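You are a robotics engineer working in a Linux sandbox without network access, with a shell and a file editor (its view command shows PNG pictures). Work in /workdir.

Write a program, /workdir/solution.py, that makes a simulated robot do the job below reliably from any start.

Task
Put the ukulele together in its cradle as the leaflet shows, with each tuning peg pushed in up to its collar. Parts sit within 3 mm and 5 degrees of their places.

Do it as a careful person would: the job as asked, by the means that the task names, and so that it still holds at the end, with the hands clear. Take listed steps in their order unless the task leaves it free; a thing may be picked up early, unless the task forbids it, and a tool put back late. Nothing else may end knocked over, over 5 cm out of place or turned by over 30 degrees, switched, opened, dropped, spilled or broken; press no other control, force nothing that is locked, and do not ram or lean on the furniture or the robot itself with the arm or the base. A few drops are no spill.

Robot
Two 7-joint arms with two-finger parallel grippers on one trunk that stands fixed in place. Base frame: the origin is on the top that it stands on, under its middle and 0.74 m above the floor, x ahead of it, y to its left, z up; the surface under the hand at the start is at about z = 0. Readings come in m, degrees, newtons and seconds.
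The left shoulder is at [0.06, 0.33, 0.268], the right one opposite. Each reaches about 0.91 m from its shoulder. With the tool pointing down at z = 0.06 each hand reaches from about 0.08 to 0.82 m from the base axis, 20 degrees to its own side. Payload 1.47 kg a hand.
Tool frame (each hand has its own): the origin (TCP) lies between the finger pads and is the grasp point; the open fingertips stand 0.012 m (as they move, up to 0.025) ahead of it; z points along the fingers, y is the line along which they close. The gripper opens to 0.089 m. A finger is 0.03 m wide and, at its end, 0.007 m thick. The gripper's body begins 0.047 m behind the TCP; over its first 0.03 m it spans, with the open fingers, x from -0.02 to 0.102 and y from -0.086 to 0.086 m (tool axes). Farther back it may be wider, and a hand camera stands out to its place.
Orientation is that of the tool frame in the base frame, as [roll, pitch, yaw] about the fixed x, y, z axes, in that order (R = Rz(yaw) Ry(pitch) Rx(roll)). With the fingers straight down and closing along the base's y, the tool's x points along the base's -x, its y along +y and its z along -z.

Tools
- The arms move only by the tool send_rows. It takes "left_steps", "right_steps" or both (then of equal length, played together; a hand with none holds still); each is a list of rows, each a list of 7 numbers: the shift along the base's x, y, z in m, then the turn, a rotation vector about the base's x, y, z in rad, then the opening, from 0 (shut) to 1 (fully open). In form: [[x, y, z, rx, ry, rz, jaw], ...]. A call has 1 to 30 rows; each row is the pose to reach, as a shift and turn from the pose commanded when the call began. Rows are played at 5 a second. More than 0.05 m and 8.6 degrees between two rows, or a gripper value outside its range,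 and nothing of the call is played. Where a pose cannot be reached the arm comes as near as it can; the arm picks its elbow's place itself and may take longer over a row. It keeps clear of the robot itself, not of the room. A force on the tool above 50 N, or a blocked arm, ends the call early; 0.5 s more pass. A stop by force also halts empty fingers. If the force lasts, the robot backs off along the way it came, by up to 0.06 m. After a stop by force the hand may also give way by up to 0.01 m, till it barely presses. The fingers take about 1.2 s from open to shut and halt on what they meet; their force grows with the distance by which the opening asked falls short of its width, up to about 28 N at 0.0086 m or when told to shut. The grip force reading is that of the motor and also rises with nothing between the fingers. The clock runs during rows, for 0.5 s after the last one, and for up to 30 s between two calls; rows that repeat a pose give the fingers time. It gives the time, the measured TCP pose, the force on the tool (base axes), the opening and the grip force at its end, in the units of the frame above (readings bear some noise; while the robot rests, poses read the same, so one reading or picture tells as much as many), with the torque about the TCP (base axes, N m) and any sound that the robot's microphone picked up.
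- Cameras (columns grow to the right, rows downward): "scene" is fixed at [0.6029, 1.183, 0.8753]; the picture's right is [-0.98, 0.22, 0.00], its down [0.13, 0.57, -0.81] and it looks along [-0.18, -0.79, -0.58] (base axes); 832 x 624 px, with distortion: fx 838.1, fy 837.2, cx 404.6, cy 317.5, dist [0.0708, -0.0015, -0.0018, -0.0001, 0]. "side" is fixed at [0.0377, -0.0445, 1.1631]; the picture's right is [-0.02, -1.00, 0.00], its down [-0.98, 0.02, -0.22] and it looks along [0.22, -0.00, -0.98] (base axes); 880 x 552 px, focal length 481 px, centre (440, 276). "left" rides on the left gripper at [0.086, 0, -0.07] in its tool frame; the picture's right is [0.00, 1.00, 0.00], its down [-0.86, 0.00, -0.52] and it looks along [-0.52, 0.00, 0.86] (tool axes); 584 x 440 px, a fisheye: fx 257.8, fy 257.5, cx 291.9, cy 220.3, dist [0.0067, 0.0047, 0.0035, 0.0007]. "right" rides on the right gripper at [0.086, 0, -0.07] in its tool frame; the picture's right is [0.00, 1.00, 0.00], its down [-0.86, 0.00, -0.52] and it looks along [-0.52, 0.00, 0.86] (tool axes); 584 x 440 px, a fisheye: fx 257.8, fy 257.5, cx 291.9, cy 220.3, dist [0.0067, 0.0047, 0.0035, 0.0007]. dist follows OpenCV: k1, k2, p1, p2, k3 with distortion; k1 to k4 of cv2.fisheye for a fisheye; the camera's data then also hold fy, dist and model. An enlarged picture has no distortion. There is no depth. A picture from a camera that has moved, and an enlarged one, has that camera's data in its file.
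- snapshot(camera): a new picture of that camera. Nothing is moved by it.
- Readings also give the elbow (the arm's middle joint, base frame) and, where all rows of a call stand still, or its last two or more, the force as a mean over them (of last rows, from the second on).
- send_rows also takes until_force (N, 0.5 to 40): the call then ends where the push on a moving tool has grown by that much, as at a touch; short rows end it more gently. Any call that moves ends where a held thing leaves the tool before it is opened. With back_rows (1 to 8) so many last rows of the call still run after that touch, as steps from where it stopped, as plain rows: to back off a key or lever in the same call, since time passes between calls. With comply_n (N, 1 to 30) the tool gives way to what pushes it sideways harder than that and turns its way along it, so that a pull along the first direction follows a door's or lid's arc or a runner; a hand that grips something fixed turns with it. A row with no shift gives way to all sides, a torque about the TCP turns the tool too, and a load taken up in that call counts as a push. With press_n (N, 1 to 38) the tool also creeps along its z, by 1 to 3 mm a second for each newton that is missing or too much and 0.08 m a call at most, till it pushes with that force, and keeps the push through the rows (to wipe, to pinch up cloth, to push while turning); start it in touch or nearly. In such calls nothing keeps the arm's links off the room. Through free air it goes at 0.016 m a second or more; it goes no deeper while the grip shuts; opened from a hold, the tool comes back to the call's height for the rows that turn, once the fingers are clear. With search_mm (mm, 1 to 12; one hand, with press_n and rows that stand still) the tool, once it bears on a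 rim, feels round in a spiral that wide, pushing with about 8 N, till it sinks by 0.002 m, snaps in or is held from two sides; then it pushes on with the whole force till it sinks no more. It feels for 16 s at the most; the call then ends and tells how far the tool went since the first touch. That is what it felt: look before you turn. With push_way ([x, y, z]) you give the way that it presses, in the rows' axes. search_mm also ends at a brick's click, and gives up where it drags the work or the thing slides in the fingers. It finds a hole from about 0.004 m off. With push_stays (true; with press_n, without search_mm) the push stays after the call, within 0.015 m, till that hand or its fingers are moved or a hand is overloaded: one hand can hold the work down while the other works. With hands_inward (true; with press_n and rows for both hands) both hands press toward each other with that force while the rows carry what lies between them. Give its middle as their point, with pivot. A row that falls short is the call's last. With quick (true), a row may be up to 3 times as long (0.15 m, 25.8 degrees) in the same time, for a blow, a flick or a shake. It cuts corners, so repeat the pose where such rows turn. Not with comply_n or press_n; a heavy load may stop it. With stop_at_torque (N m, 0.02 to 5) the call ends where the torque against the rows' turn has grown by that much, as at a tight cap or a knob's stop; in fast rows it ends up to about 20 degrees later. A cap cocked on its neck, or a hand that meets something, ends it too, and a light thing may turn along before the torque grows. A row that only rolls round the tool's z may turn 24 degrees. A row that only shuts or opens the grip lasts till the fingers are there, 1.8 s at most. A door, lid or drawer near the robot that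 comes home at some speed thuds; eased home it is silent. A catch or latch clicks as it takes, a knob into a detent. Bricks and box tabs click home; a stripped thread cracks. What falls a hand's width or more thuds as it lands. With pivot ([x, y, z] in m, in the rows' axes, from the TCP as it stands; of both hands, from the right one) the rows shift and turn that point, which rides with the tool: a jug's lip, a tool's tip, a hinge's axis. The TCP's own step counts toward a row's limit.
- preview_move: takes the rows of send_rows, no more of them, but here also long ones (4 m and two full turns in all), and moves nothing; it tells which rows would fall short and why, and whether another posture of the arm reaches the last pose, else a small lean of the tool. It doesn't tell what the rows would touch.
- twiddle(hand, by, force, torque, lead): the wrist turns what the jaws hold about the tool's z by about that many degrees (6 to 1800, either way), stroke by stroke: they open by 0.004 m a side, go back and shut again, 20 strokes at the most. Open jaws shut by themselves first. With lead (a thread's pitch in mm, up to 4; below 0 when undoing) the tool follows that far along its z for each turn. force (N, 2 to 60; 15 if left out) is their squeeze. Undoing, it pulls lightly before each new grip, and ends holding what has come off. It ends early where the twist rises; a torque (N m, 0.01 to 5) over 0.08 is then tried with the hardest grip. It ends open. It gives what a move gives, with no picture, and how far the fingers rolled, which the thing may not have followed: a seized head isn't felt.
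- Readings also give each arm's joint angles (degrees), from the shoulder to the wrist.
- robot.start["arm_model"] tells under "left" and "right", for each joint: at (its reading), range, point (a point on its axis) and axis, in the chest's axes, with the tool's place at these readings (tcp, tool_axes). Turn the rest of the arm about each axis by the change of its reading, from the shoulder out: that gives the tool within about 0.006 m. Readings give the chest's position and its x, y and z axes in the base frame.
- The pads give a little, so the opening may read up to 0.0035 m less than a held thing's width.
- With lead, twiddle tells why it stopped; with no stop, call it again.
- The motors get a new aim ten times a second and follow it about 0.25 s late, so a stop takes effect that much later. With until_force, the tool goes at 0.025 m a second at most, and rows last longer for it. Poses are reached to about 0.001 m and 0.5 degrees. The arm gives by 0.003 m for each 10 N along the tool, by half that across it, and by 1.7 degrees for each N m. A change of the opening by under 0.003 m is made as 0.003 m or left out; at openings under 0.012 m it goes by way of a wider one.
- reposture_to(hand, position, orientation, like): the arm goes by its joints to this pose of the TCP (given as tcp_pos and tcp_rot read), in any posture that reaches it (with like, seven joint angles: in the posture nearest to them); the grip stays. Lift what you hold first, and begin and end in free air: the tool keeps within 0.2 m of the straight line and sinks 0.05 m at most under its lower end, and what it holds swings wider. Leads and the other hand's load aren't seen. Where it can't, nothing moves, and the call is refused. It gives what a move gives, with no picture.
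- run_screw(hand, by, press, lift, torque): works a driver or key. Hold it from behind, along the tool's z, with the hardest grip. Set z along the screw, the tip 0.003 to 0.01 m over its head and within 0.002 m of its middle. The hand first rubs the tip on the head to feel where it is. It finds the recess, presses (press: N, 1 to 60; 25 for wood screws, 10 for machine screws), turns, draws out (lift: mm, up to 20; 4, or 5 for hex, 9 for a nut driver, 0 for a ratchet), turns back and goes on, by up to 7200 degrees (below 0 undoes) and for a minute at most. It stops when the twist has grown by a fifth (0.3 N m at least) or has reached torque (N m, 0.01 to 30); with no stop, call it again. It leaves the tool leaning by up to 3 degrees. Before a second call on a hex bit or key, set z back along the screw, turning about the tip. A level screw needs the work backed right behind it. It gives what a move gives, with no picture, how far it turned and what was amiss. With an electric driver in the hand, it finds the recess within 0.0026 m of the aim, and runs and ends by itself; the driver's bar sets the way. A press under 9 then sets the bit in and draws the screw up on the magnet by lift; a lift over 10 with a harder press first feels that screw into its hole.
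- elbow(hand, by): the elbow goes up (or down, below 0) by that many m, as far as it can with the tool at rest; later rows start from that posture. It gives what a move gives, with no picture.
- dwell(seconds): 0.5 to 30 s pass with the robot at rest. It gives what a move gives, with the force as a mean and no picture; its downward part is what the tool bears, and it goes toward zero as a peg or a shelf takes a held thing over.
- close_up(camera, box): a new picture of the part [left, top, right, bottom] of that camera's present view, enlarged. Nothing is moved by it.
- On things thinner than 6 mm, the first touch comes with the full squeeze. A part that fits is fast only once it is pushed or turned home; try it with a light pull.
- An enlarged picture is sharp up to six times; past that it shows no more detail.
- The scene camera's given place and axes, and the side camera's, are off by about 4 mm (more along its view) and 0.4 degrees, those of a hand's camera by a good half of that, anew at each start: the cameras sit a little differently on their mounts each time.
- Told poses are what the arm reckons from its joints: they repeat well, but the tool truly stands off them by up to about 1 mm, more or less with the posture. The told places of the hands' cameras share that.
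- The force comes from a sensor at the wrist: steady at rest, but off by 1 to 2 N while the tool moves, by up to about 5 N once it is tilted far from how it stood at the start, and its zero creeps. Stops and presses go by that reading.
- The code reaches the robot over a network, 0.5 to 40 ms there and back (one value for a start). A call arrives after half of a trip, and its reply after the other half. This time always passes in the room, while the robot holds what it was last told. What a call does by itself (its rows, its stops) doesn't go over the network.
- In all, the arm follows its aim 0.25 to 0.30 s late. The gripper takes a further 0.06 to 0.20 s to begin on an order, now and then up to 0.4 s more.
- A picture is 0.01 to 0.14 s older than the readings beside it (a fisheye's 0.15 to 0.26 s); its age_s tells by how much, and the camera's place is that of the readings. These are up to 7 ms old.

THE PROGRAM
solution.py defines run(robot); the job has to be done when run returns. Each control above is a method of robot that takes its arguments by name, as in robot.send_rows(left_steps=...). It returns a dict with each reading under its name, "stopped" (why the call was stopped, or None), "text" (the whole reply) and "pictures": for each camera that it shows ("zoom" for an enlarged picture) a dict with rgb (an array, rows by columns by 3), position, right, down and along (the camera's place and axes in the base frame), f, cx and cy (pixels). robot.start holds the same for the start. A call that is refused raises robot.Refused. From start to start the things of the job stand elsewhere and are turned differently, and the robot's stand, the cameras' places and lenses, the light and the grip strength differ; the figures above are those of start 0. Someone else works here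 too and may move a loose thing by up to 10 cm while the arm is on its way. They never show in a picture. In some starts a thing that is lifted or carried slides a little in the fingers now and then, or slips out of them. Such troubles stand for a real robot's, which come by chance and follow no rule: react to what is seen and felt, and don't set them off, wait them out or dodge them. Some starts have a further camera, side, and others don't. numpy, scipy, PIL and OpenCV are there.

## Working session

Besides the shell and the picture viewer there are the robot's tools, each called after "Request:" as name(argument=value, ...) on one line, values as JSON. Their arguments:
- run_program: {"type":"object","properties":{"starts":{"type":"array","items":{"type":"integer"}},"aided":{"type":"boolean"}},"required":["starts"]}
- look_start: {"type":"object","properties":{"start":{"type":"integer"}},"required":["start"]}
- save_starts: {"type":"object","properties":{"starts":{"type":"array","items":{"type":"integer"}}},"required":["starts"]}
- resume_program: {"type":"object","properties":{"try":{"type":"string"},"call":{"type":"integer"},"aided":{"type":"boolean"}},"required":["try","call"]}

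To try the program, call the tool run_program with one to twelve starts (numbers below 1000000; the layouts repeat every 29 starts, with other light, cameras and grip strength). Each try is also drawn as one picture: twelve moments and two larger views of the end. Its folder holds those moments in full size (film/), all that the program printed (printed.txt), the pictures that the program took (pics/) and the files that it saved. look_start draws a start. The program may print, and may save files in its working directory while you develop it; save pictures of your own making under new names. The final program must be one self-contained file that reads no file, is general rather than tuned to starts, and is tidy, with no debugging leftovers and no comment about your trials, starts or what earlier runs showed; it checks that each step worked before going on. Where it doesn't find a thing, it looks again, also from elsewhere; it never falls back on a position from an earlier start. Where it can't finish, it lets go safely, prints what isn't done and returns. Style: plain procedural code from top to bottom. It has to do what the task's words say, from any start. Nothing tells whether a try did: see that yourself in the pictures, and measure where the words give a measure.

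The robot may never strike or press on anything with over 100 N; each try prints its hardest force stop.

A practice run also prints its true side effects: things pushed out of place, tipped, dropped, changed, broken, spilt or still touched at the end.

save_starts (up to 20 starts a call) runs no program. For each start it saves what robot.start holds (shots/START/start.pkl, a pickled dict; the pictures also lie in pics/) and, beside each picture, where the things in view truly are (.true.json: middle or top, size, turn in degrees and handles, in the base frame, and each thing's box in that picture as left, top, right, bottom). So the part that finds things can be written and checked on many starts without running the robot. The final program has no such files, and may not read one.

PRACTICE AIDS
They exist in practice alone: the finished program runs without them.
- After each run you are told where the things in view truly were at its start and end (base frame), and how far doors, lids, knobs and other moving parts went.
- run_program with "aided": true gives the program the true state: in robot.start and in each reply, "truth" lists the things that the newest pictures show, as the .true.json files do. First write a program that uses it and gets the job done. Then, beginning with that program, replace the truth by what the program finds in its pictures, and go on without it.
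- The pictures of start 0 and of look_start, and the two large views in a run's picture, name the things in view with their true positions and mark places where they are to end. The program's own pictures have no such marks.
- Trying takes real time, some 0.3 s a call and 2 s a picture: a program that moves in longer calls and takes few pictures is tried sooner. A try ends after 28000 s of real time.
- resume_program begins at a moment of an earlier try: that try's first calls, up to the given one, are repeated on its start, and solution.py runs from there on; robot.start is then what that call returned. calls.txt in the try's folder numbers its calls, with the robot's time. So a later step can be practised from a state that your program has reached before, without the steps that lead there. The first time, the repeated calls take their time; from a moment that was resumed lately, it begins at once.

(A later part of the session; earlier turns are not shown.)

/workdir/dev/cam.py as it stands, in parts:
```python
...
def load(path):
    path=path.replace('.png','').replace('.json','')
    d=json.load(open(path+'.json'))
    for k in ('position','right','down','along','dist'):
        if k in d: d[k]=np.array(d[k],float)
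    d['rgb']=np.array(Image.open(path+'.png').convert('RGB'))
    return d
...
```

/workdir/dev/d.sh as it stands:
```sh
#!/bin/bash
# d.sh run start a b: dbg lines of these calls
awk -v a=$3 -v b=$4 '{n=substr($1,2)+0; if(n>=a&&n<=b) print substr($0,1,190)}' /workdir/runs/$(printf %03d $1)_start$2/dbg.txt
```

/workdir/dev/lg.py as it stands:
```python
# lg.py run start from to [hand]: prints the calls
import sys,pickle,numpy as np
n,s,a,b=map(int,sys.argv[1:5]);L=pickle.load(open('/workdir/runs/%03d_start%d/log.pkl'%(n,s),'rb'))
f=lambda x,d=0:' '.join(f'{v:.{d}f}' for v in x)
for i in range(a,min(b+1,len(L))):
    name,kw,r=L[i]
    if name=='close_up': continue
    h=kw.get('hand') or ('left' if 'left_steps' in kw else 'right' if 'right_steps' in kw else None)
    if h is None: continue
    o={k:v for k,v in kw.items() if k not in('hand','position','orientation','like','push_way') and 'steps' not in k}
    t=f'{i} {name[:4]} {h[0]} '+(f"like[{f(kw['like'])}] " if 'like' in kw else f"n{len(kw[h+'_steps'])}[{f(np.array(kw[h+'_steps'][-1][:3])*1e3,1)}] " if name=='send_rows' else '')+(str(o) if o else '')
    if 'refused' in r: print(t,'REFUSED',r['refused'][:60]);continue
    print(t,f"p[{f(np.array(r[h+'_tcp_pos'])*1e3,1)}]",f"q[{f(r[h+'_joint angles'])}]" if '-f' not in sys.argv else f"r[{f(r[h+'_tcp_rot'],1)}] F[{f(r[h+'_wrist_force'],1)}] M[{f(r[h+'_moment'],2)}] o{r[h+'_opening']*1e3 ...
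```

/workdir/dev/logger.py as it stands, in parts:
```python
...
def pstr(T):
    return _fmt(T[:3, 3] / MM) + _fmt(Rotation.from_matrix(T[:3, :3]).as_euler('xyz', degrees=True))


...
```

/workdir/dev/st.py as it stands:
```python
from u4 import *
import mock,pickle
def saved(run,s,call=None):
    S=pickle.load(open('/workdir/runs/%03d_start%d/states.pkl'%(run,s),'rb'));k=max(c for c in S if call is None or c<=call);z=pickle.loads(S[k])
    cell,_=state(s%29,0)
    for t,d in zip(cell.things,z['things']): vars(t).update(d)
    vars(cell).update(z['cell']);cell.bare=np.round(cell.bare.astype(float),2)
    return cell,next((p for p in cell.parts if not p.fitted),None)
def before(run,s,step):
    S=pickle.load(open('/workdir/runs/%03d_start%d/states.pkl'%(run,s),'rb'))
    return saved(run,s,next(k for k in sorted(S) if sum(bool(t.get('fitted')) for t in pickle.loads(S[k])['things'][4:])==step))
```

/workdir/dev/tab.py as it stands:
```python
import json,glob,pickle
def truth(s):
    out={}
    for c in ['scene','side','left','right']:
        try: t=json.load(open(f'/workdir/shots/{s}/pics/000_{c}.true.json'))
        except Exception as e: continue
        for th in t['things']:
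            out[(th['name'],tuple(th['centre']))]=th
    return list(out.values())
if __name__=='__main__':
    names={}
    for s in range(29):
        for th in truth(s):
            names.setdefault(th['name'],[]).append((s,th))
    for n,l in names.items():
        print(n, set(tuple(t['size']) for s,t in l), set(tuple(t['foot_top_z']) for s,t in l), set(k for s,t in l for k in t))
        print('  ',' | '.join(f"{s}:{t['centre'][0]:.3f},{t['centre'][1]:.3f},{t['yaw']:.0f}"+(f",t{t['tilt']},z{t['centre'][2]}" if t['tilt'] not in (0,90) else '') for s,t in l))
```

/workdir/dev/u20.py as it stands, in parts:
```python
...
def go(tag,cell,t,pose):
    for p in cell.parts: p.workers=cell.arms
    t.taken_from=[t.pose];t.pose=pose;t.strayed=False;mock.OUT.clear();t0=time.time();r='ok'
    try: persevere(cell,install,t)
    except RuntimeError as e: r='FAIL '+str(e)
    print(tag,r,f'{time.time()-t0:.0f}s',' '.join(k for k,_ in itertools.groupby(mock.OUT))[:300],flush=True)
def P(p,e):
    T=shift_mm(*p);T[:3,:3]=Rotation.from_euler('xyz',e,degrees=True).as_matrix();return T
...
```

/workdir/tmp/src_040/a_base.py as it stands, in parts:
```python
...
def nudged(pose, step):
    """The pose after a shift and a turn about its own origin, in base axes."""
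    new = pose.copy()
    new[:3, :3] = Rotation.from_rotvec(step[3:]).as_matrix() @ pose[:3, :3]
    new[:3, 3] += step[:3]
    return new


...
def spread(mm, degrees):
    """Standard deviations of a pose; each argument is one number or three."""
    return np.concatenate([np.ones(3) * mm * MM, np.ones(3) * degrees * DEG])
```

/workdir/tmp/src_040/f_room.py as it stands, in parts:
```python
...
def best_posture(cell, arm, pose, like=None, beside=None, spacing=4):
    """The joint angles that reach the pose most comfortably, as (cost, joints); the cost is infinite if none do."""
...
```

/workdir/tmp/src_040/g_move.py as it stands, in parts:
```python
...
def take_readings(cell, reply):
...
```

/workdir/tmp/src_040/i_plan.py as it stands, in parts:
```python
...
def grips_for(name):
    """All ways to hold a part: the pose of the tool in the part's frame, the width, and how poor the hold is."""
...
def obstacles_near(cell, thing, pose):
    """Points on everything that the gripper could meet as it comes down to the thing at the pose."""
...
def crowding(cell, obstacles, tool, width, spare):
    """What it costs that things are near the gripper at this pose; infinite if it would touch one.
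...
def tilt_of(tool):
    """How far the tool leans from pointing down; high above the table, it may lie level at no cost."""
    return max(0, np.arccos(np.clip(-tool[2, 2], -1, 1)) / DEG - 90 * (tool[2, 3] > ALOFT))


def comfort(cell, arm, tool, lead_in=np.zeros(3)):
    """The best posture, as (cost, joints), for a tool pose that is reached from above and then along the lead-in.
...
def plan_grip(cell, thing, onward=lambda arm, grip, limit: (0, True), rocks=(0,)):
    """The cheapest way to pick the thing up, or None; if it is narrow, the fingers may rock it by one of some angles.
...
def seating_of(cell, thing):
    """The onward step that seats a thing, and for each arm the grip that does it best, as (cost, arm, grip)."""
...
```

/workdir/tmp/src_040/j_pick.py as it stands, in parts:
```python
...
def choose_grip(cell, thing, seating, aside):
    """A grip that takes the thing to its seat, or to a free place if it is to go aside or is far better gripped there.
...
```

```bash
cd /workdir/dev; cat > u30.py <<'E'
from u20 import *
cell,t=saved(40,329,480)
print(t.name,pstr(t.pose),cell.things[1].pose[:3,3])
go('329',cell,t,P([526.47,-272.65,9.96],[161.59,1.2,91.13]))
E
python3 u30.py -v 2>&1 | cut -c1-220 | head -40
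```

```text
neck [437.29, -282.49, 362.07][-0.44, 0.26, 73.79] [0.3198861  0.23122589 0.06064027]
plan neck left toppled 7.3 0.76 56.1 65.1 [208.0, -0.0, -30.21][-0.0, 0.0, 0.0] [64.0, 35.0, -22.0, 111.0, -1.0, 22.0, 140.0]
plan neck left toppled 6.9 0.76 56.1 65.1 [208.0, -0.0, -30.21][-0.0, 0.0, 0.0] [64.0, 35.0, -22.0, 111.0, -1.0, 22.0, 140.0]
grasped 56.1 56.1 [0.0, 0.0, 0.0]
held 1 [0.0, 0.0, 0.0, -0.0, -0.0, 0.0]
plan neck right detour 6.49 1.95 38.32 47.32 [120.0, 0.0, 14.01][180.0, 0.0, -0.0] [-26.0, 6.0, 37.0, 153.0, 98.0, 83.0, -68.0]
held 1 [0.0, 0.0, 0.0, 0.0, 0.0, 0.0]
grasped 38.32 38.32 [0.0, 0.0, 0.0]
held 1 [0.0, 0.0, 0.0, 0.0, 0.0, -0.0]
plan neck right True 4.33 1.76 38.32 47.32 [125.0, 0.0, 17.76][180.0, 0.0, -0.0] [15.0, -6.0, 7.0, 99.0, 0.0, 87.0, -52.0]
plan neck right True 4.33 1.76 38.32 47.32 [125.0, 0.0, 17.76][180.0, 0.0, -0.0] [15.0, -6.0, 7.0, 99.0, 0.0, 87.0, -52.0]
grasped 38.32 38.32 [0.0, 0.0, 0.0]
held 1 [0.0, -0.0, 0.0, -0.0, 0.0, 0.0]
fed 31.5 of 36 [0.0, -0.0, 31.5, 0.0, -0.0, -0.0]
seen 31.5 [0.0, -0.0, 31.5, 0.0, -0.0, -0.0]
fed -0.0 of 36 [0.0, -0.0, 0.0, 0.0, -0.0, -0.0]
seen -0.0 [0.0, -0.0, 0.0, 0.0, -0.0, -0.0]
RESULT neck 0.0 [0.0, 0.0, 0.0, 0.0, 0.0, -0.0]
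329 ok 11s nec:l*t7 nec:r*d6 nec:r4
```

```bash
cd /workdir/dev; cat > u30.py <<'E'
from u20 import *
cell,t=saved(40,329,480)
L=pickle.load(open('/workdir/runs/040_start329/log.pkl','rb'))
for p in cell.parts: p.workers=cell.arms
t.taken_from=[saved(40,329,360)[1].pose];t.pose=P([526.47,-272.65,9.96],[161.59,1.2,91.13]);t.strayed=False
seating=seating_of(cell,t)
print([(c,a.name) for c,a,g in seating.best])
take_readings(cell,L[499][2]);l,r=cell.arms
l.load=t;l.hold=nudged(inv(l.tool)@t.pose,np.array([-1.18,.19,2.37,.5,.48,-.17])*spread(1,1));l.least_opening=40
take_readings(cell,L[512][2]);print(pstr(t.pose),pstr(l.tool),l.joints,r.joints)
print(choose_grip(cell,t,seating,True))
print(plan_grip(cell,t))
obst=obstacles_near(cell,t,t.pose)
for g in grips_for('neck')[:14]:
    tool=t.pose@g.tool
    print(round(g.cost,2),pstr(tool),round(tilt_of(tool)),best_posture(cell,r,tool)[0],comfort(cell,r,tool)[0],crowding(cell,obst,tool,g.width+4,2.5))
E
python3 u30.py -v 2>&1 | cut -c1-220 | head -40
```

```text
[(np.float64(2.471010920370742), 'left'), (np.float64(2.6560628929241865), 'right')]
[243.12, -17.7, 198.95][90.09, -0.13, -0.05] [452.0, 13.6, 200.0][89.6, -0.2, -0.6] [-65.9  93.2  81.3 142.    3.8  14.5 -13.1] [ 1.00e-01 -2.20e+01 -2.00e-01  9.00e+01  1.00e-01  1.12e+02 -1.00e-01]
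plan neck
None
namespace(cost=np.float64(4.715741100769819), arm=namespace(name='right', signs=array([1., 1., 1., 1., 1., 1., 1.]), limits=array([[-140.,  140.],
       [ -50.,  114.],
       [-163.,  163.],
       [   1.,  171.],
       [-160.,  160.],
       [ -40.,  174.],
       [-167.,  167.]]), shoulder=array([ 0.06  , -0.33  ,  0.2681]), resting=array([  0., -22.,   0.,  90.,   0., 112.,   0.]), parked=array([  0., -22.,   0.,  90.,   0., 112.,   0.]), aim=array([[ 9.99999708e-01,  7.6
         3.63419557e-01],
       [ 7.63581460e-04, -9.99999417e-01,  7.63580951e-04,
        -3.29987500e-01],
       [-3.74822263e-07, -7.63581460e-04, -9.99999708e-01,
         5.12570063e-01],
       [ 0.00000000e+00,  0.00000000e+00,  0.00000000e+00,
         1.00000000e+00]]), mount=array([[1., 0., 0., 0.],
       [0., 1., 0., 0.],
       [0., 0., 1., 0.],
       [0., 0., 0., 1.]]), jaw=89.0, load=None, table=None, way_back=array([0., 0., 0.]), tool=array([[ 9.99998477e-01,  1.74532571e-03, -3.04617110e-06,
         3.63300000e-01],
       [ 1.74532837e-03, -9.99996954e-01,  1.74532571e-03,
        -3.30100000e-01],
       [ 0.00000000e+00, -1.74532837e-03, -9.99998477e-01,
         5.12500000e-01],
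       [ 0.00000000e+00,  0.00000000e+00,  0.00000000e+00,
         1.00000000e+00]]), joints=array([ 1.00e-01, -2.20e+01, -2.00e-01,  9.00e+01,  1.00e-01,  1.12e+02,
       -1.00e-01]), force=array([0.4, 1.7, 0.3]), opening=88.6), grip=namespace(pose=array([[ 1.   ,  0.   ,  0.   ,  0.13 ],
       [ 0.   ,  1.   ,  0.   ,  0.   ],
       [ 0.   ,  0.   ,  1.   , -0.005],
       [ 0.   ,  0.   ,  0.   ,  1.   ]]), width=38.32, face=(16, 5), cover=0.4, handicap=0.0, makeshift=False, toppled=False, lean=45, aside=15, tool=array([[-0.96592583,  0.        , -0.25881905,  0.12964327],
       [ 0.        ,  1.        ,  0.        ,  0.        ],
       [ 0.25881905,  0.        , -0.96592583,  0.01298718],
       [ 0.        ,  0.        ,  0.        ,  1.        ]]), cost=np.float64(0.9830316742081449)), twin=array([[1., 0., 0., 0.],
       [0., 1., 0., 0.],
       [0., 0., 1., 0.],
       [0., 0., 0., 1.]]), tool=array([[-9.66138242e-01, -2.21502781e-03, -2.58015485e-01,
         3.72750406e-01],
       [-2.58012422e-01, -1.57722868e-03,  9.66140312e-01,
```

```bash
cd /workdir/dev; grep -n "best_posture(\|comfort(" ../src/*.py | cut -c1-170; ./d.sh 40 324 545 1420 | grep -v "SAYS every row" | cut -c1-200 | head -120
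```

```text
../src/f_room.py:111:def best_posture(cell, arm, pose, like=None, beside=None, spacing=4):
../src/g_move.py:158:    comfort, joints = best_posture(cell, arm, raised(arm, pose), like, other_arm(cell, arm).joints, 0.5)
../src/g_move.py:189:        cost, joints = best_posture(cell, arm, pose, beside=[worker.joints, working])
../src/h_survey.py:58:            travel(cell, arm, varied if best_posture(cell, arm, varied)[0] < 3 else looking(x, y, 0.42, heading))
../src/h_survey.py:71:                options.append((best_posture(cell, arm, pose)[0] + abs(veer) / 50 + 20 * np.hypot(x, y), pose))
../src/i_plan.py:115:def comfort(cell, arm, tool, lead_in=np.zeros(3)):
../src/i_plan.py:120:    cost, joints = best_posture(cell, arm, tool)
../src/i_plan.py:124:            after, (strain, before) = before, best_posture(cell, arm, shift(*height * UP - lead_in) @ tool, before)
../src/i_plan.py:129:def rough_comfort(cell, arm, tool, known):
../src/i_plan.py:133:        known[key] = best_posture(cell, arm, tool)[0]
../src/i_plan.py:149:            options.append((cost + rough_comfort(cell, arm, tool, known), cost, arm, grip, twin, tool))
../src/i_plan.py:158:            strain, joints = comfort(cell, arm, tool)
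../src/i_plan.py:180:            strain, goal.joints = comfort(cell, arm, tool, backed * 0.04 * way_in(thing))
../src/i_plan.py:194:            if tilt < 50 and cost < limit and cost + rough_comfort(cell, arm, pose @ grip.tool, known) < limit:
../src/i_plan.py:211:            taking = min(best_posture(cell, other_arm(cell, arm), pose @ side @ POINTING_DOWN)[0] for side in TWO_WAYS)
../src/i_plan.py:259:            onward = min(rest + comfort(cell, each, pose @ grip.tool)[0] if tilt_of(pose @ grip.tool) < 50 else np.inf
../src/j_pick.py:90:        cost, joints = best_posture(cell, arm, aside, posture)
../src/j_pick.py:285:        cost, joints = comfort(cell, arm, tool)
../src/k_fit.py:204:    _, joints, arm, tool = cheapest((*comfort(cell, arm, tool), arm, tool) for arm in cell.arms for tool in tools)
../src/k_fit.py:255:        strain, joints = best_posture(cell, arm, pose, beside=beside) if cost < best[0] else (np.inf, None)
../src/k_fit.py:258:            above, lifted = best_posture(cell, arm, shift(z=0.07) @ near, joints, beside)
[546] sight 2 [0.82 0.86] host [0.16 -0.08 -0.15 -0.04 0.02 -0.02] part [0.15 0.04 -0.28 -0.43 0.28 0.13]
[546] RESULT string guide 0.01 [0.08 0.16 -0.1 -0.6 0.38 0.28]
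[546] plan fretboard right True 3.5 1.36 40.7 49.7 [0.0 0.0 20.4][180.0 0.0 180.0] [50.0 55.0 3.0 65.0 -4.0 60.0 -36.0]
[558] resting [0.83]
[558] locate fretboard 0.83 [478.85 208.95 21.29][-0.08 -0.08 -89.83] moved [1.38 0.58]
[558] plan fretboard right True 3.11 1.36 40.7 49.7 [0.0 0.0 20.4][180.0 0.0 180.0] [55.0 56.0 -4.0 64.0 4.0 61.0 -40.0]
[564] grasped 0.0 40.7 [-1.1 0.1 5.3]
[566] TROUBLE the fingers missed the fretboard @ install/install/fetch/pick_up/grasp/close_on/shut_on
[570] plan fretboard right True 3.51 1.36 40.7 49.7 [0.0 0.0 20.4][180.0 0.0 180.0] [55.0 56.0 -4.0 64.0 4.0 61.0 -40.0]
[578] resting [0.75]
[578] locate fretboard 0.75 [476.07 210.49 22.06][-0.01 0.28 -90.77] moved [3.26 1.01]
[578] plan fretboard right True 3.06 1.36 40.7 49.7 [0.0 0.0 20.4][180.0 0.0 180.0] [51.0 55.0 2.0 65.0 -2.0 60.0 -36.0]
[584] grasped 0.0 40.7 [-0.3 1.0 3.2]
[586] TROUBLE the fingers missed the fretboard @ install/install/fetch/pick_up/grasp/close_on/shut_on
[590] plan fretboard right True 3.46 1.36 40.7 49.7 [0.0 0.0 20.4][180.0 0.0 180.0] [51.0 55.0 2.0 65.0 -2.0 60.0 -36.0]
[598] resting [0.83]
[598] locate fretboard 0.83 [487.57 211.51 21.07][-0.26 -0.04 -82.55] moved [11.58 8.23]
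[598] plan fretboard right True 4.11 1.36 40.7 49.7 [0.0 0.0 20.4][180.0 0.0 180.0] [49.0 58.0 4.0 60.0 -4.0 63.0 -44.0]
[604] grasped 0.0 40.7 [-0.5 -0.5 0.6]
[606] TROUBLE the fingers missed the fretboard @ install/install/fetch/pick_up/grasp/close_on/shut_on
[610] plan fretboard right True 4.51 1.36 40.7 49.7 [0.0 0.0 20.4][180.0 0.0 180.0] [49.0 58.0 4.0 60.0 -4.0 63.0 -44.0]
[618] resting [0.85 0.34]
[618] locate fretboard 0.85 [506.59 214.47 15.92][-0.36 4.8 -82.24] moved [19.93 4.85]
[618] plan fretboard right True 4.19 1.36 40.7 49.7 [0.0 0.0 20.4][180.0 0.0 180.0] [46.0 59.0 6.0 60.0 -1.0 58.0 -48.0]
[624] grasped 13.7 40.7 [-2.3 -3.9 12.7]
[626] TROUBLE the right arm did not arrive: None @ install/install/fetch/pick_up/grasp/close_on/shut_on/move/balk
[630] plan fretboard right True 4.59 1.36 40.7 49.7 [0.0 0.0 20.4][180.0 0.0 -0.0] [46.0 59.0 6.0 60.0 -1.0 58.0 132.0]
[638] resting [0.16 0.16 0.29 0.33]
[638] locate fretboard 0.33 [504.25 217.42 0.8][180.0 -0.01 -91.03] moved [15.58 179.28]
[638] TROUBLE the fretboard is not where it was seen @ install/install/fetch/pick_up/inspect/locate/miss
[654] still there? 0.19 [6.89 20.51]
[654] found fretboard [(0.39, [517.0, 220.0, 20.0]), (0.31, [536.0, 217.0, 10.0]), (0.3, [495.0, 224.0, 5.0])]
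[666] resting [0.37 0.57 0.51 0.46]
[666] closer 0.57 0.53 [522.25 219.74 22.4][-89.97 0.05 -82.74]
[678] resting [0.17 0.18 0.23 0.28]
[678] closer 0.28 0.23 [537.26 217.57 0.61][180.0 -0.0 98.5]
[690] resting [0.16 0.18 0.28 0.3]
[690] closer 0.3 0.24 [494.02 224.2 -0.25][179.99 -0.0 91.24]
[702] resting [0.2 0.19 0.21 0.29]
[702] closer 0.29 0.22 [554.3 200.85 -1.67][179.98 0.05 97.9]
[740] found fretboard [(0.32, [539.0, 202.0, 2.0]), (0.26, [493.0, 224.0, 7.0]), (0.21, [512.0, 184.0, 11.0])]
[754] resting [0.14 0.17 0.25 0.27]
[754] closer 0.27 0.2 [553.9 204.15 -1.48][179.99 0.04 97.9]
[766] resting [0.15 0.18 0.33 0.3]
[766] closer 0.3 0.24 [494.01 226.71 -1.13][179.87 0.02 91.28]
[778] resting [0.13 0.14 0.26 0.24]
[778] closer 0.24 0.22 [515.01 181.57 0.61][180.0 0.0 -82.09]
[789] REFUSED reposture_to it found no way there; nothing moved
[791] REFUSED reposture_to it found no way there; nothing moved
[793] REFUSED reposture_to it found no way there; nothing moved
[795] REFUSED reposture_to it found no way there; nothing moved
[799] resting [0.15 0.13 0.19 0.23]
[799] closer 0.23 0.16 [-55.91 6.24 0.15][180.0 0.03 -177.84]
[799] TROUBLE the fretboard is nowhere to be seen @ install/install/find_again
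[814] still there? 0.15 [3.87 8.27]
[814] found fretboard [(0.29, [539.0, 191.0, 11.0]), (0.26, [506.0, 186.0, 7.0]), (0.23, [410.0, 209.0, 62.0])]
[826] resting [0.15 0.19 0.22 0.28]
[826] closer 0.28 0.21 [554.42 198.1 -1.73][179.99 0.06 97.88]
[838] resting [0.13 0.16 0.2 0.21]
[838] closer 0.21 0.17 [514.41 188.05 1.34][180.0 -0.02 -82.04]
[852] resting [0.13 0.25]
[852] closer 0.25 0.18 [406.91 203.95 44.91][169.84 17.7 -92.63]
[866] resting [0.14 0.13 0.25 0.25]
[866] closer 0.25 0.15 [492.16 240.6 1.32][-180.0 0.05 -81.49]
[904] found fretboard [(0.21, [494.0, 226.0, 0.0]), (0.21, [-57.0, -8.0, 10.0]), (0.19, [510.0, 219.0, 11.0])]
[918] resting [0.18 0.18 0.28 0.33]
[918] closer 0.33 0.25 [493.99 219.52 -0.59][179.85 -0.0 91.29]
[919] REFUSED reposture_to it found no way there; nothing moved
[921] REFUSED reposture_to it found no way there; nothing moved
[923] REFUSED reposture_to it found no way there; nothing moved
[925] REFUSED reposture_to it found no way there; nothing moved
[926] SAYS left hand out of reach, approached as far as the arm can: row 5 (row 5: the arm would meet the robot's body; short by 0.013 m and 5.0 degrees)
[938] resting [0.4 0.14 0.26 0.24]
[938] closer 0.24 0.1 [510.02 220.37 0.42][179.99 0.01 -81.89]
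[950] resting [0.11 0.13 0.18 0.18]
[950] closer 0.18 0.13 [506.88 187.5 0.23][-180.0 0.0 -89.71]
[950] TROUBLE the fretboard is nowhere to be seen @ install/install/find_again
[964] still there? 0.2 [14.11 12.52]
[964] found fretboard [(0.43, [516.0, 220.0, 27.0]), (0.27, [507.0, 187.0, 6.0]), (0.26, [538.0, 194.0, 11.0])]
[976] resting [0.35 0.56 0.52 0.45]
[976] closer 0.56 0.5 [522.27 219.83 22.37][-89.98 0.06 -82.77]
[988] resting [0.13 0.15 0.21 0.19]
[988] closer 0.19 0.16 [506.97 188.24 1.61][-179.99 0.01 -81.58]
[1000] resting [0.23 0.19 0.29 0.28]
[1000] closer 0.28 0.2 [553.41 207.97 -1.18][179.98 0.04 97.95]
[1012] resting [0.2 0.65 0.39 0.66]
[1012] closer 0.65 0.31 [399.59 154.91 5.55][-0.0 -0.0 88.5]
[1050] found fretboard [(0.33, [537.0, 220.0, 2.0]), (0.28, [492.0, 221.0, 10.0]), (0.18, [507.0, 190.0, 10.0])]
[1064] resting [0.13 0.15 0.27 0.26]
[1064] closer 0.26 0.19 [551.43 225.35 -1.14][-179.97 -0.0 -84.87]
[1076] resting [0.14 0.18 0.27 0.3]
[1076] closer 0.3 0.24 [494.02 225.59 -1.17][179.89 0.02 91.3]
[1088] resting [0.14 0.11 0.23 0.24]
[1088] closer 0.24 0.19 [513.91 190.97 0.3][179.99 0.0 -82.01]
[1102] resting [0.22 0.18 0.4 0.33]
[1102] closer 0.33 0.16 [464.96 -143.65 1.42][180.0 -0.01 88.85]
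[1102] TROUBLE the fretboard is nowhere to be seen @ install/install/find_again
[1116] still there? 0.16 [6.4 18.13]
[1116] found fretboard [(0.4, [516.0, 227.0, 22.0]), (0.29, [536.0, 214.0, 10.0]), (0.28, [539.0, 192.0, 8.0])]
[1128] resting [0.29 0.55 0.52 0.46]
[1128] closer 0.55 0.51 [522.26 220.06 22.48][-89.98 0.04 -82.69]
[1140] resting [0.2 0.18 0.22 0.27]
[1140] closer 0.27 0.23 [537.29 217.82 0.54][180.0 -0.0 98.48]
[1152] resting [0.14 0.18 0.27 0.29]
[1152] closer 0.29 0.21 [553.92 204.19 -1.06][179.97 0.05 97.89]
[1164] resting [0.14 0.13 0.2 0.23]
[1164] closer 0.23 0.18 [514.73 182.06 -0.91][179.97 0.01 -81.81]
[1202] found fretboard [(0.36, [536.0, 224.0, 1.0]), (0.3, [540.0, 196.0, 3.0]), (0.28, [494.0, 225.0, 2.0])]
[1216] resting [0.15 0.16 0.28 0.23]
[1216] closer 0.23 0.2 [536.4 223.62 0.64][-180.0 0.0 -84.26]
[1228] resting [0.26 0.19 0.28 0.3]
[1228] closer 0.3 0.22 [553.93 203.99 -1.56][179.97 0.05 97.86]
[1240] resting [0.15 0.18 0.27 0.3]
[1240] closer 0.3 0.23 [493.94 225.37 -0.7][179.86 -0.01 91.25]
[1252] resting [0.17 0.63 0.22]
[1252] closer 0.63 0.57 [521.93 219.98 21.23][-89.89 0.64 -82.99]
[1252] plan fretboard
[1264] resting [0.74 0.6 0.6 0.55]
[1264] locate fretboard 0.74 [522.01 219.93 21.5][-89.71 1.24 -82.95] moved [0.69 0.34]
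[1264] plan fretboard
```

```bash
cd /workdir/dev; python3 lg.py 40 324 558 566 | cut -c1-200; python3 -c "
from tab import truth
for t in truth(5):
    if 'fret' in t['name'] or 'body' in t['name']: print(t)
"; python3 show.py 40 324:558 324:578 324:666; grep -h "plan fretboard.* True" ../runs/0{35,36,40}*/dbg.txt | awk '{print $7,$8,$12}' | sort | uniq -c | sort -rn | head; grep -h "locate fretboard" ../runs/0{35,36,40}*/dbg.txt | cut -c1-110 | head -40
```

```text
559 send r n3[0.0 0.0 0.0]  p[478.9 207.6 96.7] q[51 51 2 63 -2 66 -37] 
{'name': 'fretboard', 'centre': [0.48, 0.209, 0.017], 'size': [0.202, 0.045, 0.006], 'yaw': -90.0, 'tilt': 0, 'foot_top_z': [0.014, 0.02], 'box': [507, 177, 561, 201]}
{'name': 'ukulele body', 'centre': [0.32, 0.18, 0.034], 'size': [0.24, 0.162, 0.052], 'yaw': -90.0, 'tilt': 0, 'foot_top_z': [0.008, 0.06], 'box': [494, 59, 590, 173]}
     55 1.36 40.7 20.4][180.0
      3 1.49 40.7 19.72][180.0
      2 2.69 39.26 19.87][180.0
[487] locate fretboard 0.82 [479.47 159.37 19.85][0.2 -0.12 -89.98] moved [0.99 0.19]
[585] locate fretboard 0.72 [477.66 158.16 19.77][0.69 0.07 -92.26] moved [0.57 0.52]
[490] locate fretboard 0.76 [478.79 205.98 19.77][-0.21 0.31 -89.21] moved [0.84 0.67]
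[713] locate fretboard 0.81 [479.39 209.73 19.14][-0.15 0.09 -89.68] moved [1.31 0.45]
[609] locate fretboard 0.82 [430.35 157.88 19.88][0.18 0.16 -89.92] moved [0.1 0.36]
[555] locate fretboard 0.84 [428.45 150.97 19.28][0.04 -0.21 -89.35] moved [0.52 0.41]
[590] locate fretboard 0.79 [480.12 257.86 20.05][0.35 0.32 -89.8] moved [1.44 0.13]
[857] locate fretboard 0.81 [481.3 207.76 20.07][-0.09 0.04 -89.93] moved [0.77 0.33]
[888] locate fretboard 0.8 [466.91 209.58 16.13][-18.74 -0.19 -60.15] moved [0.83 0.38]
[706] locate fretboard 0.79 [479.83 257.69 18.97][0.04 0.04 -89.93] moved [1.45 0.59]
[620] locate fretboard 0.67 [479.25 210.5 19.38][0.37 0.2 -89.69] moved [0.77 0.68]
[561] locate fretboard 0.83 [478.06 208.69 19.32][-0.03 -0.23 -90.24] moved [1.4 0.58]
[573] locate fretboard 0.8 [481.07 208.18 20.28][0.25 -0.01 -89.88] moved [1.22 0.16]
[644] locate fretboard 0.76 [479.31 207.72 18.62][0.01 0.16 -90.04] moved [1.53 0.86]
[755] locate fretboard 0.82 [479.86 208.83 19.09][0.02 -0.15 -89.87] moved [1.89 0.59]
[502] locate fretboard 0.77 [479.53 158.01 20.21][0.22 -0.06 -89.84] moved [0.89 0.15]
[694] locate fretboard 0.78 [430.49 159.68 18.9][0.34 -0.03 -89.78] moved [0.63 0.18]
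[597] locate fretboard 0.81 [427.77 154.34 19.18][-0.0 0.11 -91.73] moved [0.39 0.16]
[672] locate fretboard 0.82 [476.48 158.14 20.68][-0.22 -0.03 -88.1] moved [1.96 0.38]
[545] locate fretboard 0.81 [480.33 208.93 18.9][0.06 0.11 -89.91] moved [0.62 0.39]
[574] locate fretboard 0.82 [479.97 209.36 18.99][0.19 0.21 -89.98] moved [0.64 0.1]
[558] locate fretboard 0.83 [478.85 208.95 21.29][-0.08 -0.08 -89.83] moved [1.38 0.58]
[578] locate fretboard 0.75 [476.07 210.49 22.06][-0.01 0.28 -90.77] moved [3.26 1.01]
[598] locate fretboard 0.83 [487.57 211.51 21.07][-0.26 -0.04 -82.55] moved [11.58 8.23]
[618] locate fretboard 0.85 [506.59 214.47 15.92][-0.36 4.8 -82.24] moved [19.93 4.85]
[638] locate fretboard 0.33 [504.25 217.42 0.8][180.0 -0.01 -91.03] moved [15.58 179.28]
[1264] locate fretboard 0.74 [522.01 219.93 21.5][-89.71 1.24 -82.95] moved [0.69 0.34]
[1289] locate fretboard 0.77 [514.45 252.47 14.15][-21.94 0.44 -88.83] moved [1.08 0.61]
[1309] locate fretboard 0.83 [536.5 252.41 7.12][-0.0 -0.04 -100.43] moved [23.14 24.81]
[1318] locate fretboard 0.76 [535.85 253.21 7.18][0.01 0.02 -100.44] moved [1.03 0.06]
[637] locate fretboard 0.8 [482.39 205.16 18.25][-0.16 0.05 -90.61] moved [0.62 0.66]
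[1449] locate fretboard 0.79 [312.33 -8.77 70.87][0.82 2.1 -86.31] moved [0.81 0.56]Traceback (most recent call last):
  File "/workdir/dev/lg.py", line 13, in <module>
    print(t,f"p[{f(np.array(r[h+'_tcp_pos'])*1e3,1)}]",f"q[{f(r[h+'_joint angles'])}]" if '-f' not in sys.argv else f"r[{f(r[h+'_tcp_rot'],1)}] F[{f(r[h+'_wrist_force'],1)}] M[{f(r[h+'_moment'],2)}] o{r[h+'_opening']*1e3:.1f}",(r.get('stopped') or '')[:50])
                            ~^^^^^^^^^^^^^^
KeyError: 'right_tcp_pos'
```

View /workdir/tmp/a.png

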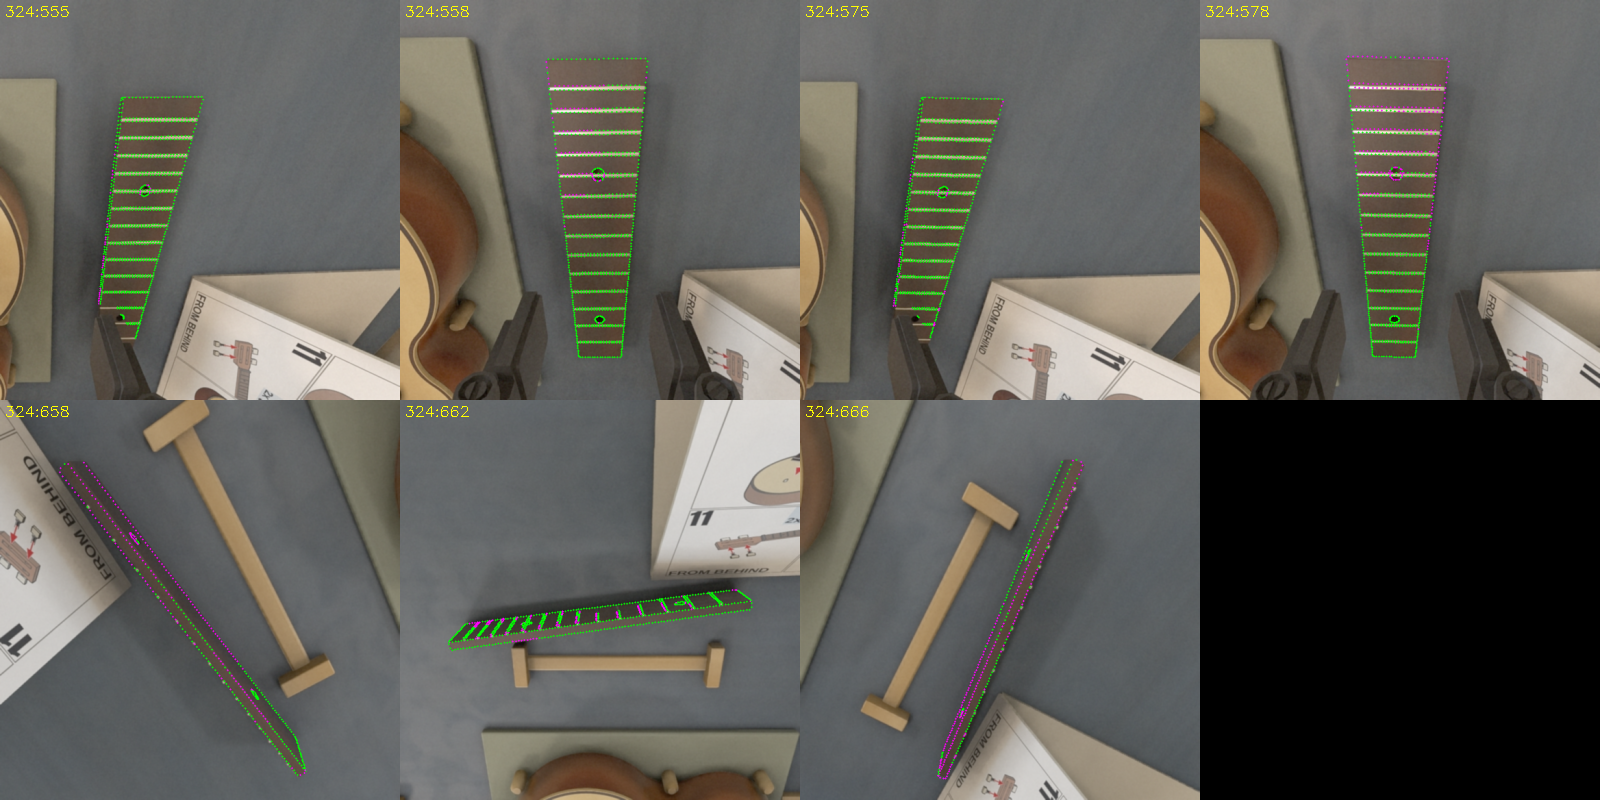

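```bash
cd /workdir; cat src/c_parts2.py; sed -n 1,140p src/d_fit.py | grep -n "def \|\"\"\"" | head -50; for n in brace neck soundboard rosette bridge saddle "string guide" peg; do echo $n; grep -h "locate $n" runs/0{35,36,40}*/dbg.txt | sed 's/.*locate [a-z ]*//' | awk '{gsub(/[\[\]]/," ");if (($5<3&&$5>-3)&&($6<3&&$6>-3)) printf "%.1f ", $4}' | tr ' ' '\n' | sort -n | tr '\n' ' '; echo; done
```

```text
# Colours as (middle, width) of log red/green, log green/blue and log brightness, against the table's.
MAHOGANY = (0.52, 0.38, 0.1), (0.17, 0.2, 0.6)
ROSEWOOD = (0.21, 0.18, -0.3), (0.1, 0.12, 0.7)
SPRUCE = (0.26, 0.5, 0.6), (0.1, 0.18, 0.4)
WHITE = (0.1, 0.17, 0.95), (0.1, 0.13, 0.35)
BLACK = (0.12, 0.14, -1.05), (0.13, 0.2, 0.4)
SHEEN = (0.11, 0.11, -0.2), (0.1, 0.14, 0.6)
TABLE = (0.0, 0.0, -0.1), (0.07, 0.08, 0.6)

ONE_WAY = [np.eye(4)]
TWO_WAYS = [np.eye(4), turn("z", 180)]
# The rosette looks round, but it and its hole have facets; it lies free in the hole only where they match.
FACET, ACROSS_FACETS = 22.5, 57.25


def lying(height, roll=0):
    return shift_mm(z=height) @ turn("x", roll)


def kind_of(model, colours, patch, lies, twins=ONE_WAY, topple=0, falls=()):
    """A kind of thing: its colours and where they show, how it may lie, the turns that leave it the same,
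    how far it rolls when it topples, and how else it may lie after a fall."""
    middle = (model.skin.min(axis=0) + model.skin.max(axis=0)) / 2
    twins = [shift(*middle) @ twin @ shift(*-middle) for twin in twins]
    underside = model.point[np.minimum(model.first[:, 2], model.second[:, 2]) < -0.9]
    on_top_only = cdist(model.point[:, :2], underside[:, :2]).min(axis=1, initial=1) > 1.5 * MM
    markings = altered(model, weight=model.weight * norm(model.lighter) * on_top_only)
    return Record(model=model, markings=markings, colours=colours, patch=np.array(patch, float) * MM,
                  lies=lies, twins=twins, topple=topple, falls=falls,
                  middle=middle, hull=model.hull, size=np.ptp(model.skin, axis=0).max())


def bar_kind(length, width, colours):
    patch = corners(np.linspace(-0.42, 0.42, 9) * length, [0], [-8])
    return kind_of(bar_model(length, width), colours, patch, [lying(16), lying(width / 2, 90)], TWO_WAYS, 90)


KINDS = {
    "leaflet": kind_of(leaflet_model(), [WHITE], corners(range(-200, 201, 10), [8], [14]), [lying(0)]),
    "body": kind_of(body_model(), [MAHOGANY], at_height(outline(22, 40), 0), [lying(60)]),
    "soundboard": kind_of(board_model(), [SPRUCE], at_height(outline(14, 40), 0), [lying(20)],
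                          topple=180, falls=[lying(6, 180)]),
    "neck": kind_of(neck_model(), [MAHOGANY], corners(range(5, 285, 10), [0], [-9]), [lying(48)],
                    topple=90, falls=[lying(6, 180), lying(28, 90), lying(28, 270)]),
    "fretboard": kind_of(fretboard_model(), [ROSEWOOD], corners(range(-95, 96, 7), both(10), [0]), [lying(14)],
                         topple=180, falls=[lying(0, 180)]),
    "rack": kind_of(rack_model(), [SPRUCE], corners(range(-60, 61, 12), (-41, 0, 41), [0]), [lying(4.5)]),
    "holder": kind_of(holder_model(), [SPRUCE], corners(range(-55, 56, 10), both(6), [0]), [lying(12)], TWO_WAYS),
    "rosette": kind_of(ring_model(), [ROSEWOOD], circle(23.7, (0, 0, 0)), [lying(12)],
                       [turn("z", angle) for angle in np.arange(0, 360, FACET)], topple=180, falls=[lying(0, 180)]),
    "bridge": kind_of(bridge_model(), [ROSEWOOD], corners(range(-30, 31, 6), both(7.5), [-2]), [lying(9)],
                      TWO_WAYS, topple=90, falls=[lying(0, 180), lying(12, 90)]),
    "brace": bar_kind(128, 10, [SPRUCE]),
    "peg": kind_of(peg_model(), [WHITE], corners((-23, -18, -14), (-5, 0, 5), [0]), [lying(17), lying(7)],
                   [np.eye(4), turn("x", 180)]),
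    "saddle": bar_kind(39, 4, [WHITE]),
    "string guide": bar_kind(36, 6, [BLACK, SHEEN]),
}
CRADLE = cradle_model()
BODY_ON_PLATE = body_model(line(rectangle((-139.5, 132), both(99.8), -53.1)))


6:def pixels(view, points):
7:    """Where base-frame points lie in an undistorted picture."""
12:def in_picture(view, spots, margin=2):
17:def colours_at(image, spots):
22:def pierces(planes, eye, points):
23:    """Which lines from the points to the eye pass through a convex solid."""
31:def hidden_by(screens, eye, points):
32:    """Which of the points are hidden from the eye by the screens, each a model with its pose."""
43:def visible_edges(model, pose, view, screens=()):
44:    """Indices of the model's edge points that the view should show."""
55:def find_edges(model, pose, view, index, reach):
56:    """Search across the model's edges, up to reach metres to either side.
60:    """
85:def edge_equations(model, pose, view, index, reach, *centres):
86:    """Weighted linear equations for nudges about some centres that lay the model on the picture's edges."""
94:def edge_score(model, pose, views, screens=()):
95:    """The share of the model's visible edges that the pictures confirm; edges of a rare direction count more."""
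106:def guess_of(model, pose, doubt, frame=None):
107:    """A pose to be refined. doubt is its spread along and about the axes of a frame, by default at its middle."""
112:def fit(guesses, views, screens=(), reach=1.5):
113:    """The guesses, refined together on the pictures' edges, each with its edge score.
116:    """
123:    def corrected(view):
126:    def hiding(guess):
brace
14.1 14.3 14.4 14.5 14.7 14.8 15.0 15.2 15.3 15.3 15.3 15.3 15.3 15.3 15.4 15.4 15.5 15.6 15.7 15.7 15.8 16.0 16.0 16.0 16.1 16.2 16.3 16.3 16.4 16.6 16.7 16.8 16.9 17.0 17.1 60.2 
neck
40.9 41.6 42.4 43.9 43.9 43.9 44.0 47.6 47.8 47.9 48.1 48.1 48.3 48.4 48.5 48.6 48.6 48.7 48.9 49.1 49.3 49.3 49.3 49.4 49.5 49.8 50.3 
soundboard
9.3 10.1 22.2 22.5 22.5 22.5 22.5 23.7 23.8 24.9 
rosette
10.0 10.1 10.2 10.3 10.3 10.3 10.5 10.6 10.6 10.6 10.7 10.7 10.8 10.8 10.8 10.8 10.9 10.9 11.0 11.1 11.1 11.1 11.2 11.2 11.3 11.3 11.3 11.4 11.5 11.5 11.5 11.6 11.7 11.7 11.8 11.8 11.8 12.0 12.1 12.1 12.5 12.5 73.0 73.3 
bridge
7.5 7.6 7.7 7.8 7.8 8.0 8.0 8.0 8.1 8.2 8.2 8.2 8.2 8.3 8.4 8.4 8.4 8.4 8.4 8.4 8.4 8.4 8.5 8.5 8.8 8.8 8.9 9.0 9.0 9.0 9.1 9.1 9.3 9.4 
saddle
14.0 14.3 14.6 15.0 15.2 15.2 15.3 15.3 15.5 15.5 15.5 15.5 15.5 15.6 15.6 15.7 15.7 15.9 15.9 15.9 16.0 16.0 16.0 16.1 16.1 16.2 16.2 16.4 16.6 16.9 22.9 
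string guide
11.4 14.5 15.1 15.1 15.2 15.3 15.4 15.4 15.6 15.6 15.7 15.7 15.8 15.8 15.9 15.9 16.0 16.0 16.0 16.1 16.1 16.1 16.2 16.4 16.4 16.5 22.3 71.8 
peg
5.8 5.8 5.8 5.8 5.8 5.8 5.8 5.8 5.8 5.8 5.8 5.8 5.8 5.8 5.8 5.8 5.8 5.8 5.8 5.8 5.8 5.8 5.8 5.8 5.8 5.8 5.8 5.8 5.8 5.8 5.8 5.8 5.9 5.9 5.9 5.9 5.9 5.9 5.9 5.9 6.0 6.0 6.1 6.2 6.2 6.2 6.2 6.6 6.8 6.8 7.1 9.2 9.4 9.9 10.1 10.2 10.4 10.5 11.6 11.7 17.7 17.7 17.9 18.0 18.1 18.4 18.5 18.6 18.6 18.6 18.7 18.7 18.8 18.8 18.8 18.9 18.9 19.0 19.0 19.0 19.1 19.1 19.1 19.2 19.3 19.3 19.3 19.4 19.4 19.4 19.4 19.4 19.4 19.5 19.5 19.5 19.5 19.6 19.6 19.6 19.6 19.6 19.6 19.7 19.7 19.8 19.8 19.8 19.8 19.8 19.8 19.8 19.8 19.9 19.9 19.9 19.9 19.9 20.0 20.0 20.0 20.0 20.1 20.2 20.2 20.2 20.3 20.3 20.3 20.4 20.4 20.5 20.6 20.6 20.6 20.7 20.7 20.8 20.8 20.9 21.0 21.6 21.6 21.8 21.8 22.3 22.4 
```

```bash
cd /workdir; cat dev/show.py; sed -n 60,166p src/d_look.py; cat dev/ed.py
```

```text
# show.py run start call[:tag] ... : draws the fits logged at these calls
from t7 import *
def loadview(n,s,call,pose,_c={}):
    d=rundir(n,s)
    if d not in _c:
        L=pickle.load(open(d+'/log.pkl','rb'));F=sorted(glob.glob(d+'/pics/*_zoom.png'),key=lambda f:int(f.split('/')[-1].split('_')[0]))
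        I=[i for i,(name,kw,r) in enumerate(L) if name=='close_up' and 'refused' not in r];_c[d]=L,dict(zip(I[::-1],F[::-1]))
    L,F=_c[d];c=load(F[call]);c.update(hand=L[call][1]['camera'],tag='wide',i=call);v=mk(c)
    if pose is not None: v.pose=pose
    r=[x[2] for x in L[:call+1] if 'left_tcp_pos' in x[2]][-1];v.tools={}
    for h in HANDS:
        T=shift(*r[h+'_tcp_pos']);T[:3,:3]=Rotation.from_euler('xyz',r[h+'_tcp_rot'],degrees=True).as_matrix();v.tools[h]=T
        v.screens.append((gripper_model(round(r[h+'_opening']*1e3),0,2),T))
    return v
def entries(n,s):
    M=lambda a:CRADLE if a=='cradle' else KINDS[a].model
    for call,tag,vs,name,pose,scr in pickle.load(open(rundir(n,s)+'/show.pkl','rb')):
        yield Record(call=call,tag=tag,name=name,model=M(name),pose=pose,screens=[(M(a),p) for a,p in scr],views=lambda vs=vs:[loadview(n,s,c,p) for c,p in vs])
if __name__=='__main__':
    n=int(sys.argv[1]);ims=[];lab=[]
    for a in sys.argv[2:]:
        s,calls=a.split(':');s=int(s);E=list(entries(n,s))
        for c in calls.split(','):
            raw=c.endswith('r');c=int(c.rstrip('r'));e=[x for x in E if x.call==c]
            for v in (e[0].views() if e else [loadview(n,s,c,None)]):
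                ims.append(draw(v,[] if raw else [(x.model,x.pose) for x in e],screens=[(x.model,x.pose) for x in e]+([q for q in e[0].screens if all(q[0] is not x.model for x in e)] if e else [])));lab.append(f'{s}:{v.i}')
    k=len(ims);sheet(ims,min(k,3) if k<=6 else 4 if k<=12 else 6,500 if k<=6 else 400 if k<=12 else 300,labels=lab)
    cell, anchor = np.clip(kind.size / 90, 1.3 * MM, 3 * MM), patch[len(patch) // 2]
    corner, colours, seen = laid_flat(view, height, cell)
    border = int((1.3 * kind.size + 6 * MM) / cell)
    field = np.pad(seen * edge_field(colours), border)
    alike = np.pad(np.max([likeness(view, colours, colour) for colour in kind.colours], axis=0), border)
    promise = (alike * np.minimum(cv2.blur(np.abs(field), (border // 5, border // 5)), 0.4)).ravel()
    seeds = np.flatnonzero(promise > 0.1)
    best, angle = np.zeros(alike.size, np.float32), np.zeros(alike.size)
    upright = sum((lie @ twin @ inv(lie))[2, 2] > 0.9 for twin in kind.twins)
    for yaw in np.arange(0, 360 / upright, np.clip(cell / kind.size * 200, 2, 7.5)):
        spin = np.exp(1j * yaw * DEG)
        steps = [np.round((places - anchor) * spin / cell) for places in (patch[::2], edge)]
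        inside, rim = [(step.imag * alike.shape[1] + step.real).astype(int) for step in steps]
        stencil = np.conj(weights * spin ** 2).astype(np.complex64)
        tried = seeds[(field.take(seeds[:, None] + rim[::5]) @ stencil[::5]).real > 0.04]
        merit = (field.take(tried[:, None] + rim) @ stencil).real
        merit += 0.5 * alike.take(tried[:, None] + inside).mean(axis=1)
        better = merit > best[tried]
        best[tried[better]], angle[tried[better]] = merit[better], yaw
    peaks = np.flatnonzero((best == cv2.dilate(best.reshape(alike.shape), np.ones((7, 7))).ravel()) & (best > 0.55))
    places = corner + cell * (np.c_[peaks % alike.shape[1], peaks // alike.shape[1]] - border)
    return [(best[peak], shift(*place) @ turn("z", angle[peak]) @ shift(-anchor.real, -anchor.imag) @ lie)
            for peak, place in zip(peaks, places)]


def views_of(point, views, screens):
    """The views that show a point, the closest first."""
    showing = [view for view in views if in_picture(view, pixels(view, point), 12)
               and not hidden_by([*view.screens, *screens], view.pose[:3, 3], point[None])[0]]
    return sorted(showing, key=lambda view: norm(point - view.pose[:3, 3]) / view.f)


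def colour_score(kind, pose, views):
    """How well each of the thing's colours shows in the view that suits it best."""
    patches = [(view, colours_at(view.image, pixels(view, apply(pose, kind.patch))[None])) for view in views]
    return np.prod([max(likeness(view, patch, colour).mean() for view, patch in patches) for colour in kind.colours])


def unexplained(view, screens):
    """The view with the edges of known things struck out."""
    rest = view.open.copy()
    for model, pose in screens:
        index = visible_edges(model, pose, view, [screen for screen in screens if screen[1] is not pose])
        columns, rows = np.round(pixels(view, apply(pose, model.point[index]))).astype(int).T
        rest[rows, columns] = 0
    return altered(view, open=cv2.erode(rest, np.ones((5, 5))), fields={})


def leanings(kind, pose):
    """Poses in which a thing that seems to lie flat may really lean against something."""
    middle = pose @ shift(*kind.middle)
    for heading in range(0, 360, 60 if kind.size < SMALL else 180):
        leaning = nudged(middle, np.r_[0, 0, 0, 45 * DEG * (turn("z", heading) @ pose)[:3, 0]]) @ shift(*-kind.middle)
        yield shift(z=lowest(kind, pose) - lowest(kind, leaning)) @ leaning


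def search(kind, views, screens, fallen):
    """The places where the pictures may show a thing of this kind, best first, as (score, pose)."""
    lies = [shift_mm(z=floor) @ lie for floor in FLOORS for lie in (*kind.lies, *kind.falls)] if fallen else kind.lies
    views, tries = [unexplained(view, screens) for view in views], 60 if fallen or kind.size < SMALL else 12
    seen = [(merit, pose, view) for view in views for lie in lies for merit, pose in sightings(kind, lie, view)]
    checked, found = [], []
    for _, pose, view in sorted(seen, key=lambda entry: -entry[0]):
        patch = apply(pose, kind.patch)
        top = np.r_[patch.mean(axis=0)[:2], patch[:, 2].max() + 3 * MM]
        if len(checked) == tries or any(np.abs(patch - other).max() < 3 * MM for other in checked):
            continue
        if views_of(top, [view], screens):
            checked.append(patch)
            near, poses = views_of(top, views, screens), [pose]
            for leaning in leanings(kind, pose) if fallen and len(checked) <= 6 else ():
                poses.append(rough_fit(guess_of(kind.model, leaning, spread(7, (14, 14, 6))), near[:4], screens).pose)
            for pose in poses:
                guess = rough_fit(guess_of(kind.model, pose, spread((3, 3, 5), (8, 8, 3))), near[:4], screens, rounds=8)
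                support = min(len(near), 3) / 3 * colour_score(kind, guess.pose, near)
                sunk = max(0, -lowest(kind, guess.pose) / MM - 3)
                found.append((guess.score * support ** 0.25 - 0.03 * sunk, guess.pose))
    distinct = []
    for score, pose in sorted(found, key=lambda entry: -entry[0]):
        if all(norm(apply(pose, kind.middle) - apply(other, kind.middle)) > 18 * MM for _, other in distinct):
            distinct.append((score, pose))
    return distinct


def calibrate(model, expected, views):
    """The correction of a hand camera's mount, and the pose of the model, on which its views agree."""
    unknown, leeway, sights = np.zeros(12), np.r_[spread(3, 0.3), spread((9, 9, 0.5), (0.1, 0.1, 3))], []

    def seen_from(view, unknown):
        return view.pose @ inv(view.told @ nudged(np.eye(4), unknown[:6])) @ nudged(expected, unknown[6:])

    def misfit(unknown):
        errors = np.concatenate([rows @ step_between(pose, seen_from(view, unknown)) for view, pose, rows in sights])
        return np.r_[errors / (1 + errors ** 2) ** 0.3, unknown / leeway]

    for doubt in spread(4, (1, 1, 1.5)), spread(2, 0.5):
        sights.clear()
        for view in views:
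            guess = guess_of(model, seen_from(view, unknown), doubt)
            fits = [fit([start], [view])[0] for start in (guess, rough_fit(guess, [view], rounds=25))]
            pose = max(fits, key=lambda each: each.score).pose
            rows = edge_equations(model, pose, view, visible_edges(model, pose, view), 0.5 * MM, pose[:3, 3])[0]
            sights.append((view, pose, rows * edge_score(model, pose, [view]) ** 4))
        unknown = least_squares(misfit, unknown, x_scale=1e-3).x
    return nudged(np.eye(4), unknown[:6]), nudged(expected, unknown[6:])


import re,glob
def sub(a,b):
    P=[p for p in glob.glob('/workdir/src/*.py') if a in open(p).read()];assert len(P)==1,(a,P)
    s=open(P[0]).read();assert s.count(a)==1,(a,s.count(a));open(P[0],'w').write(s.replace(a,b))
def fn(name,new):
    """replace (or with new='' delete) a top-level function"""
    for p in glob.glob('/workdir/src/*.py'):
        s=open(p).read();m=re.search(r'^def %s\(.*?(^\n\n|\Z)'%name,s,re.S|re.M)
        if m:
            open(p,'w').write(s[:m.start()]+(new.strip('\n')+'\n'+m.group(1) if new else '')+s[m.end():]);return
    raise KeyError(name)
```

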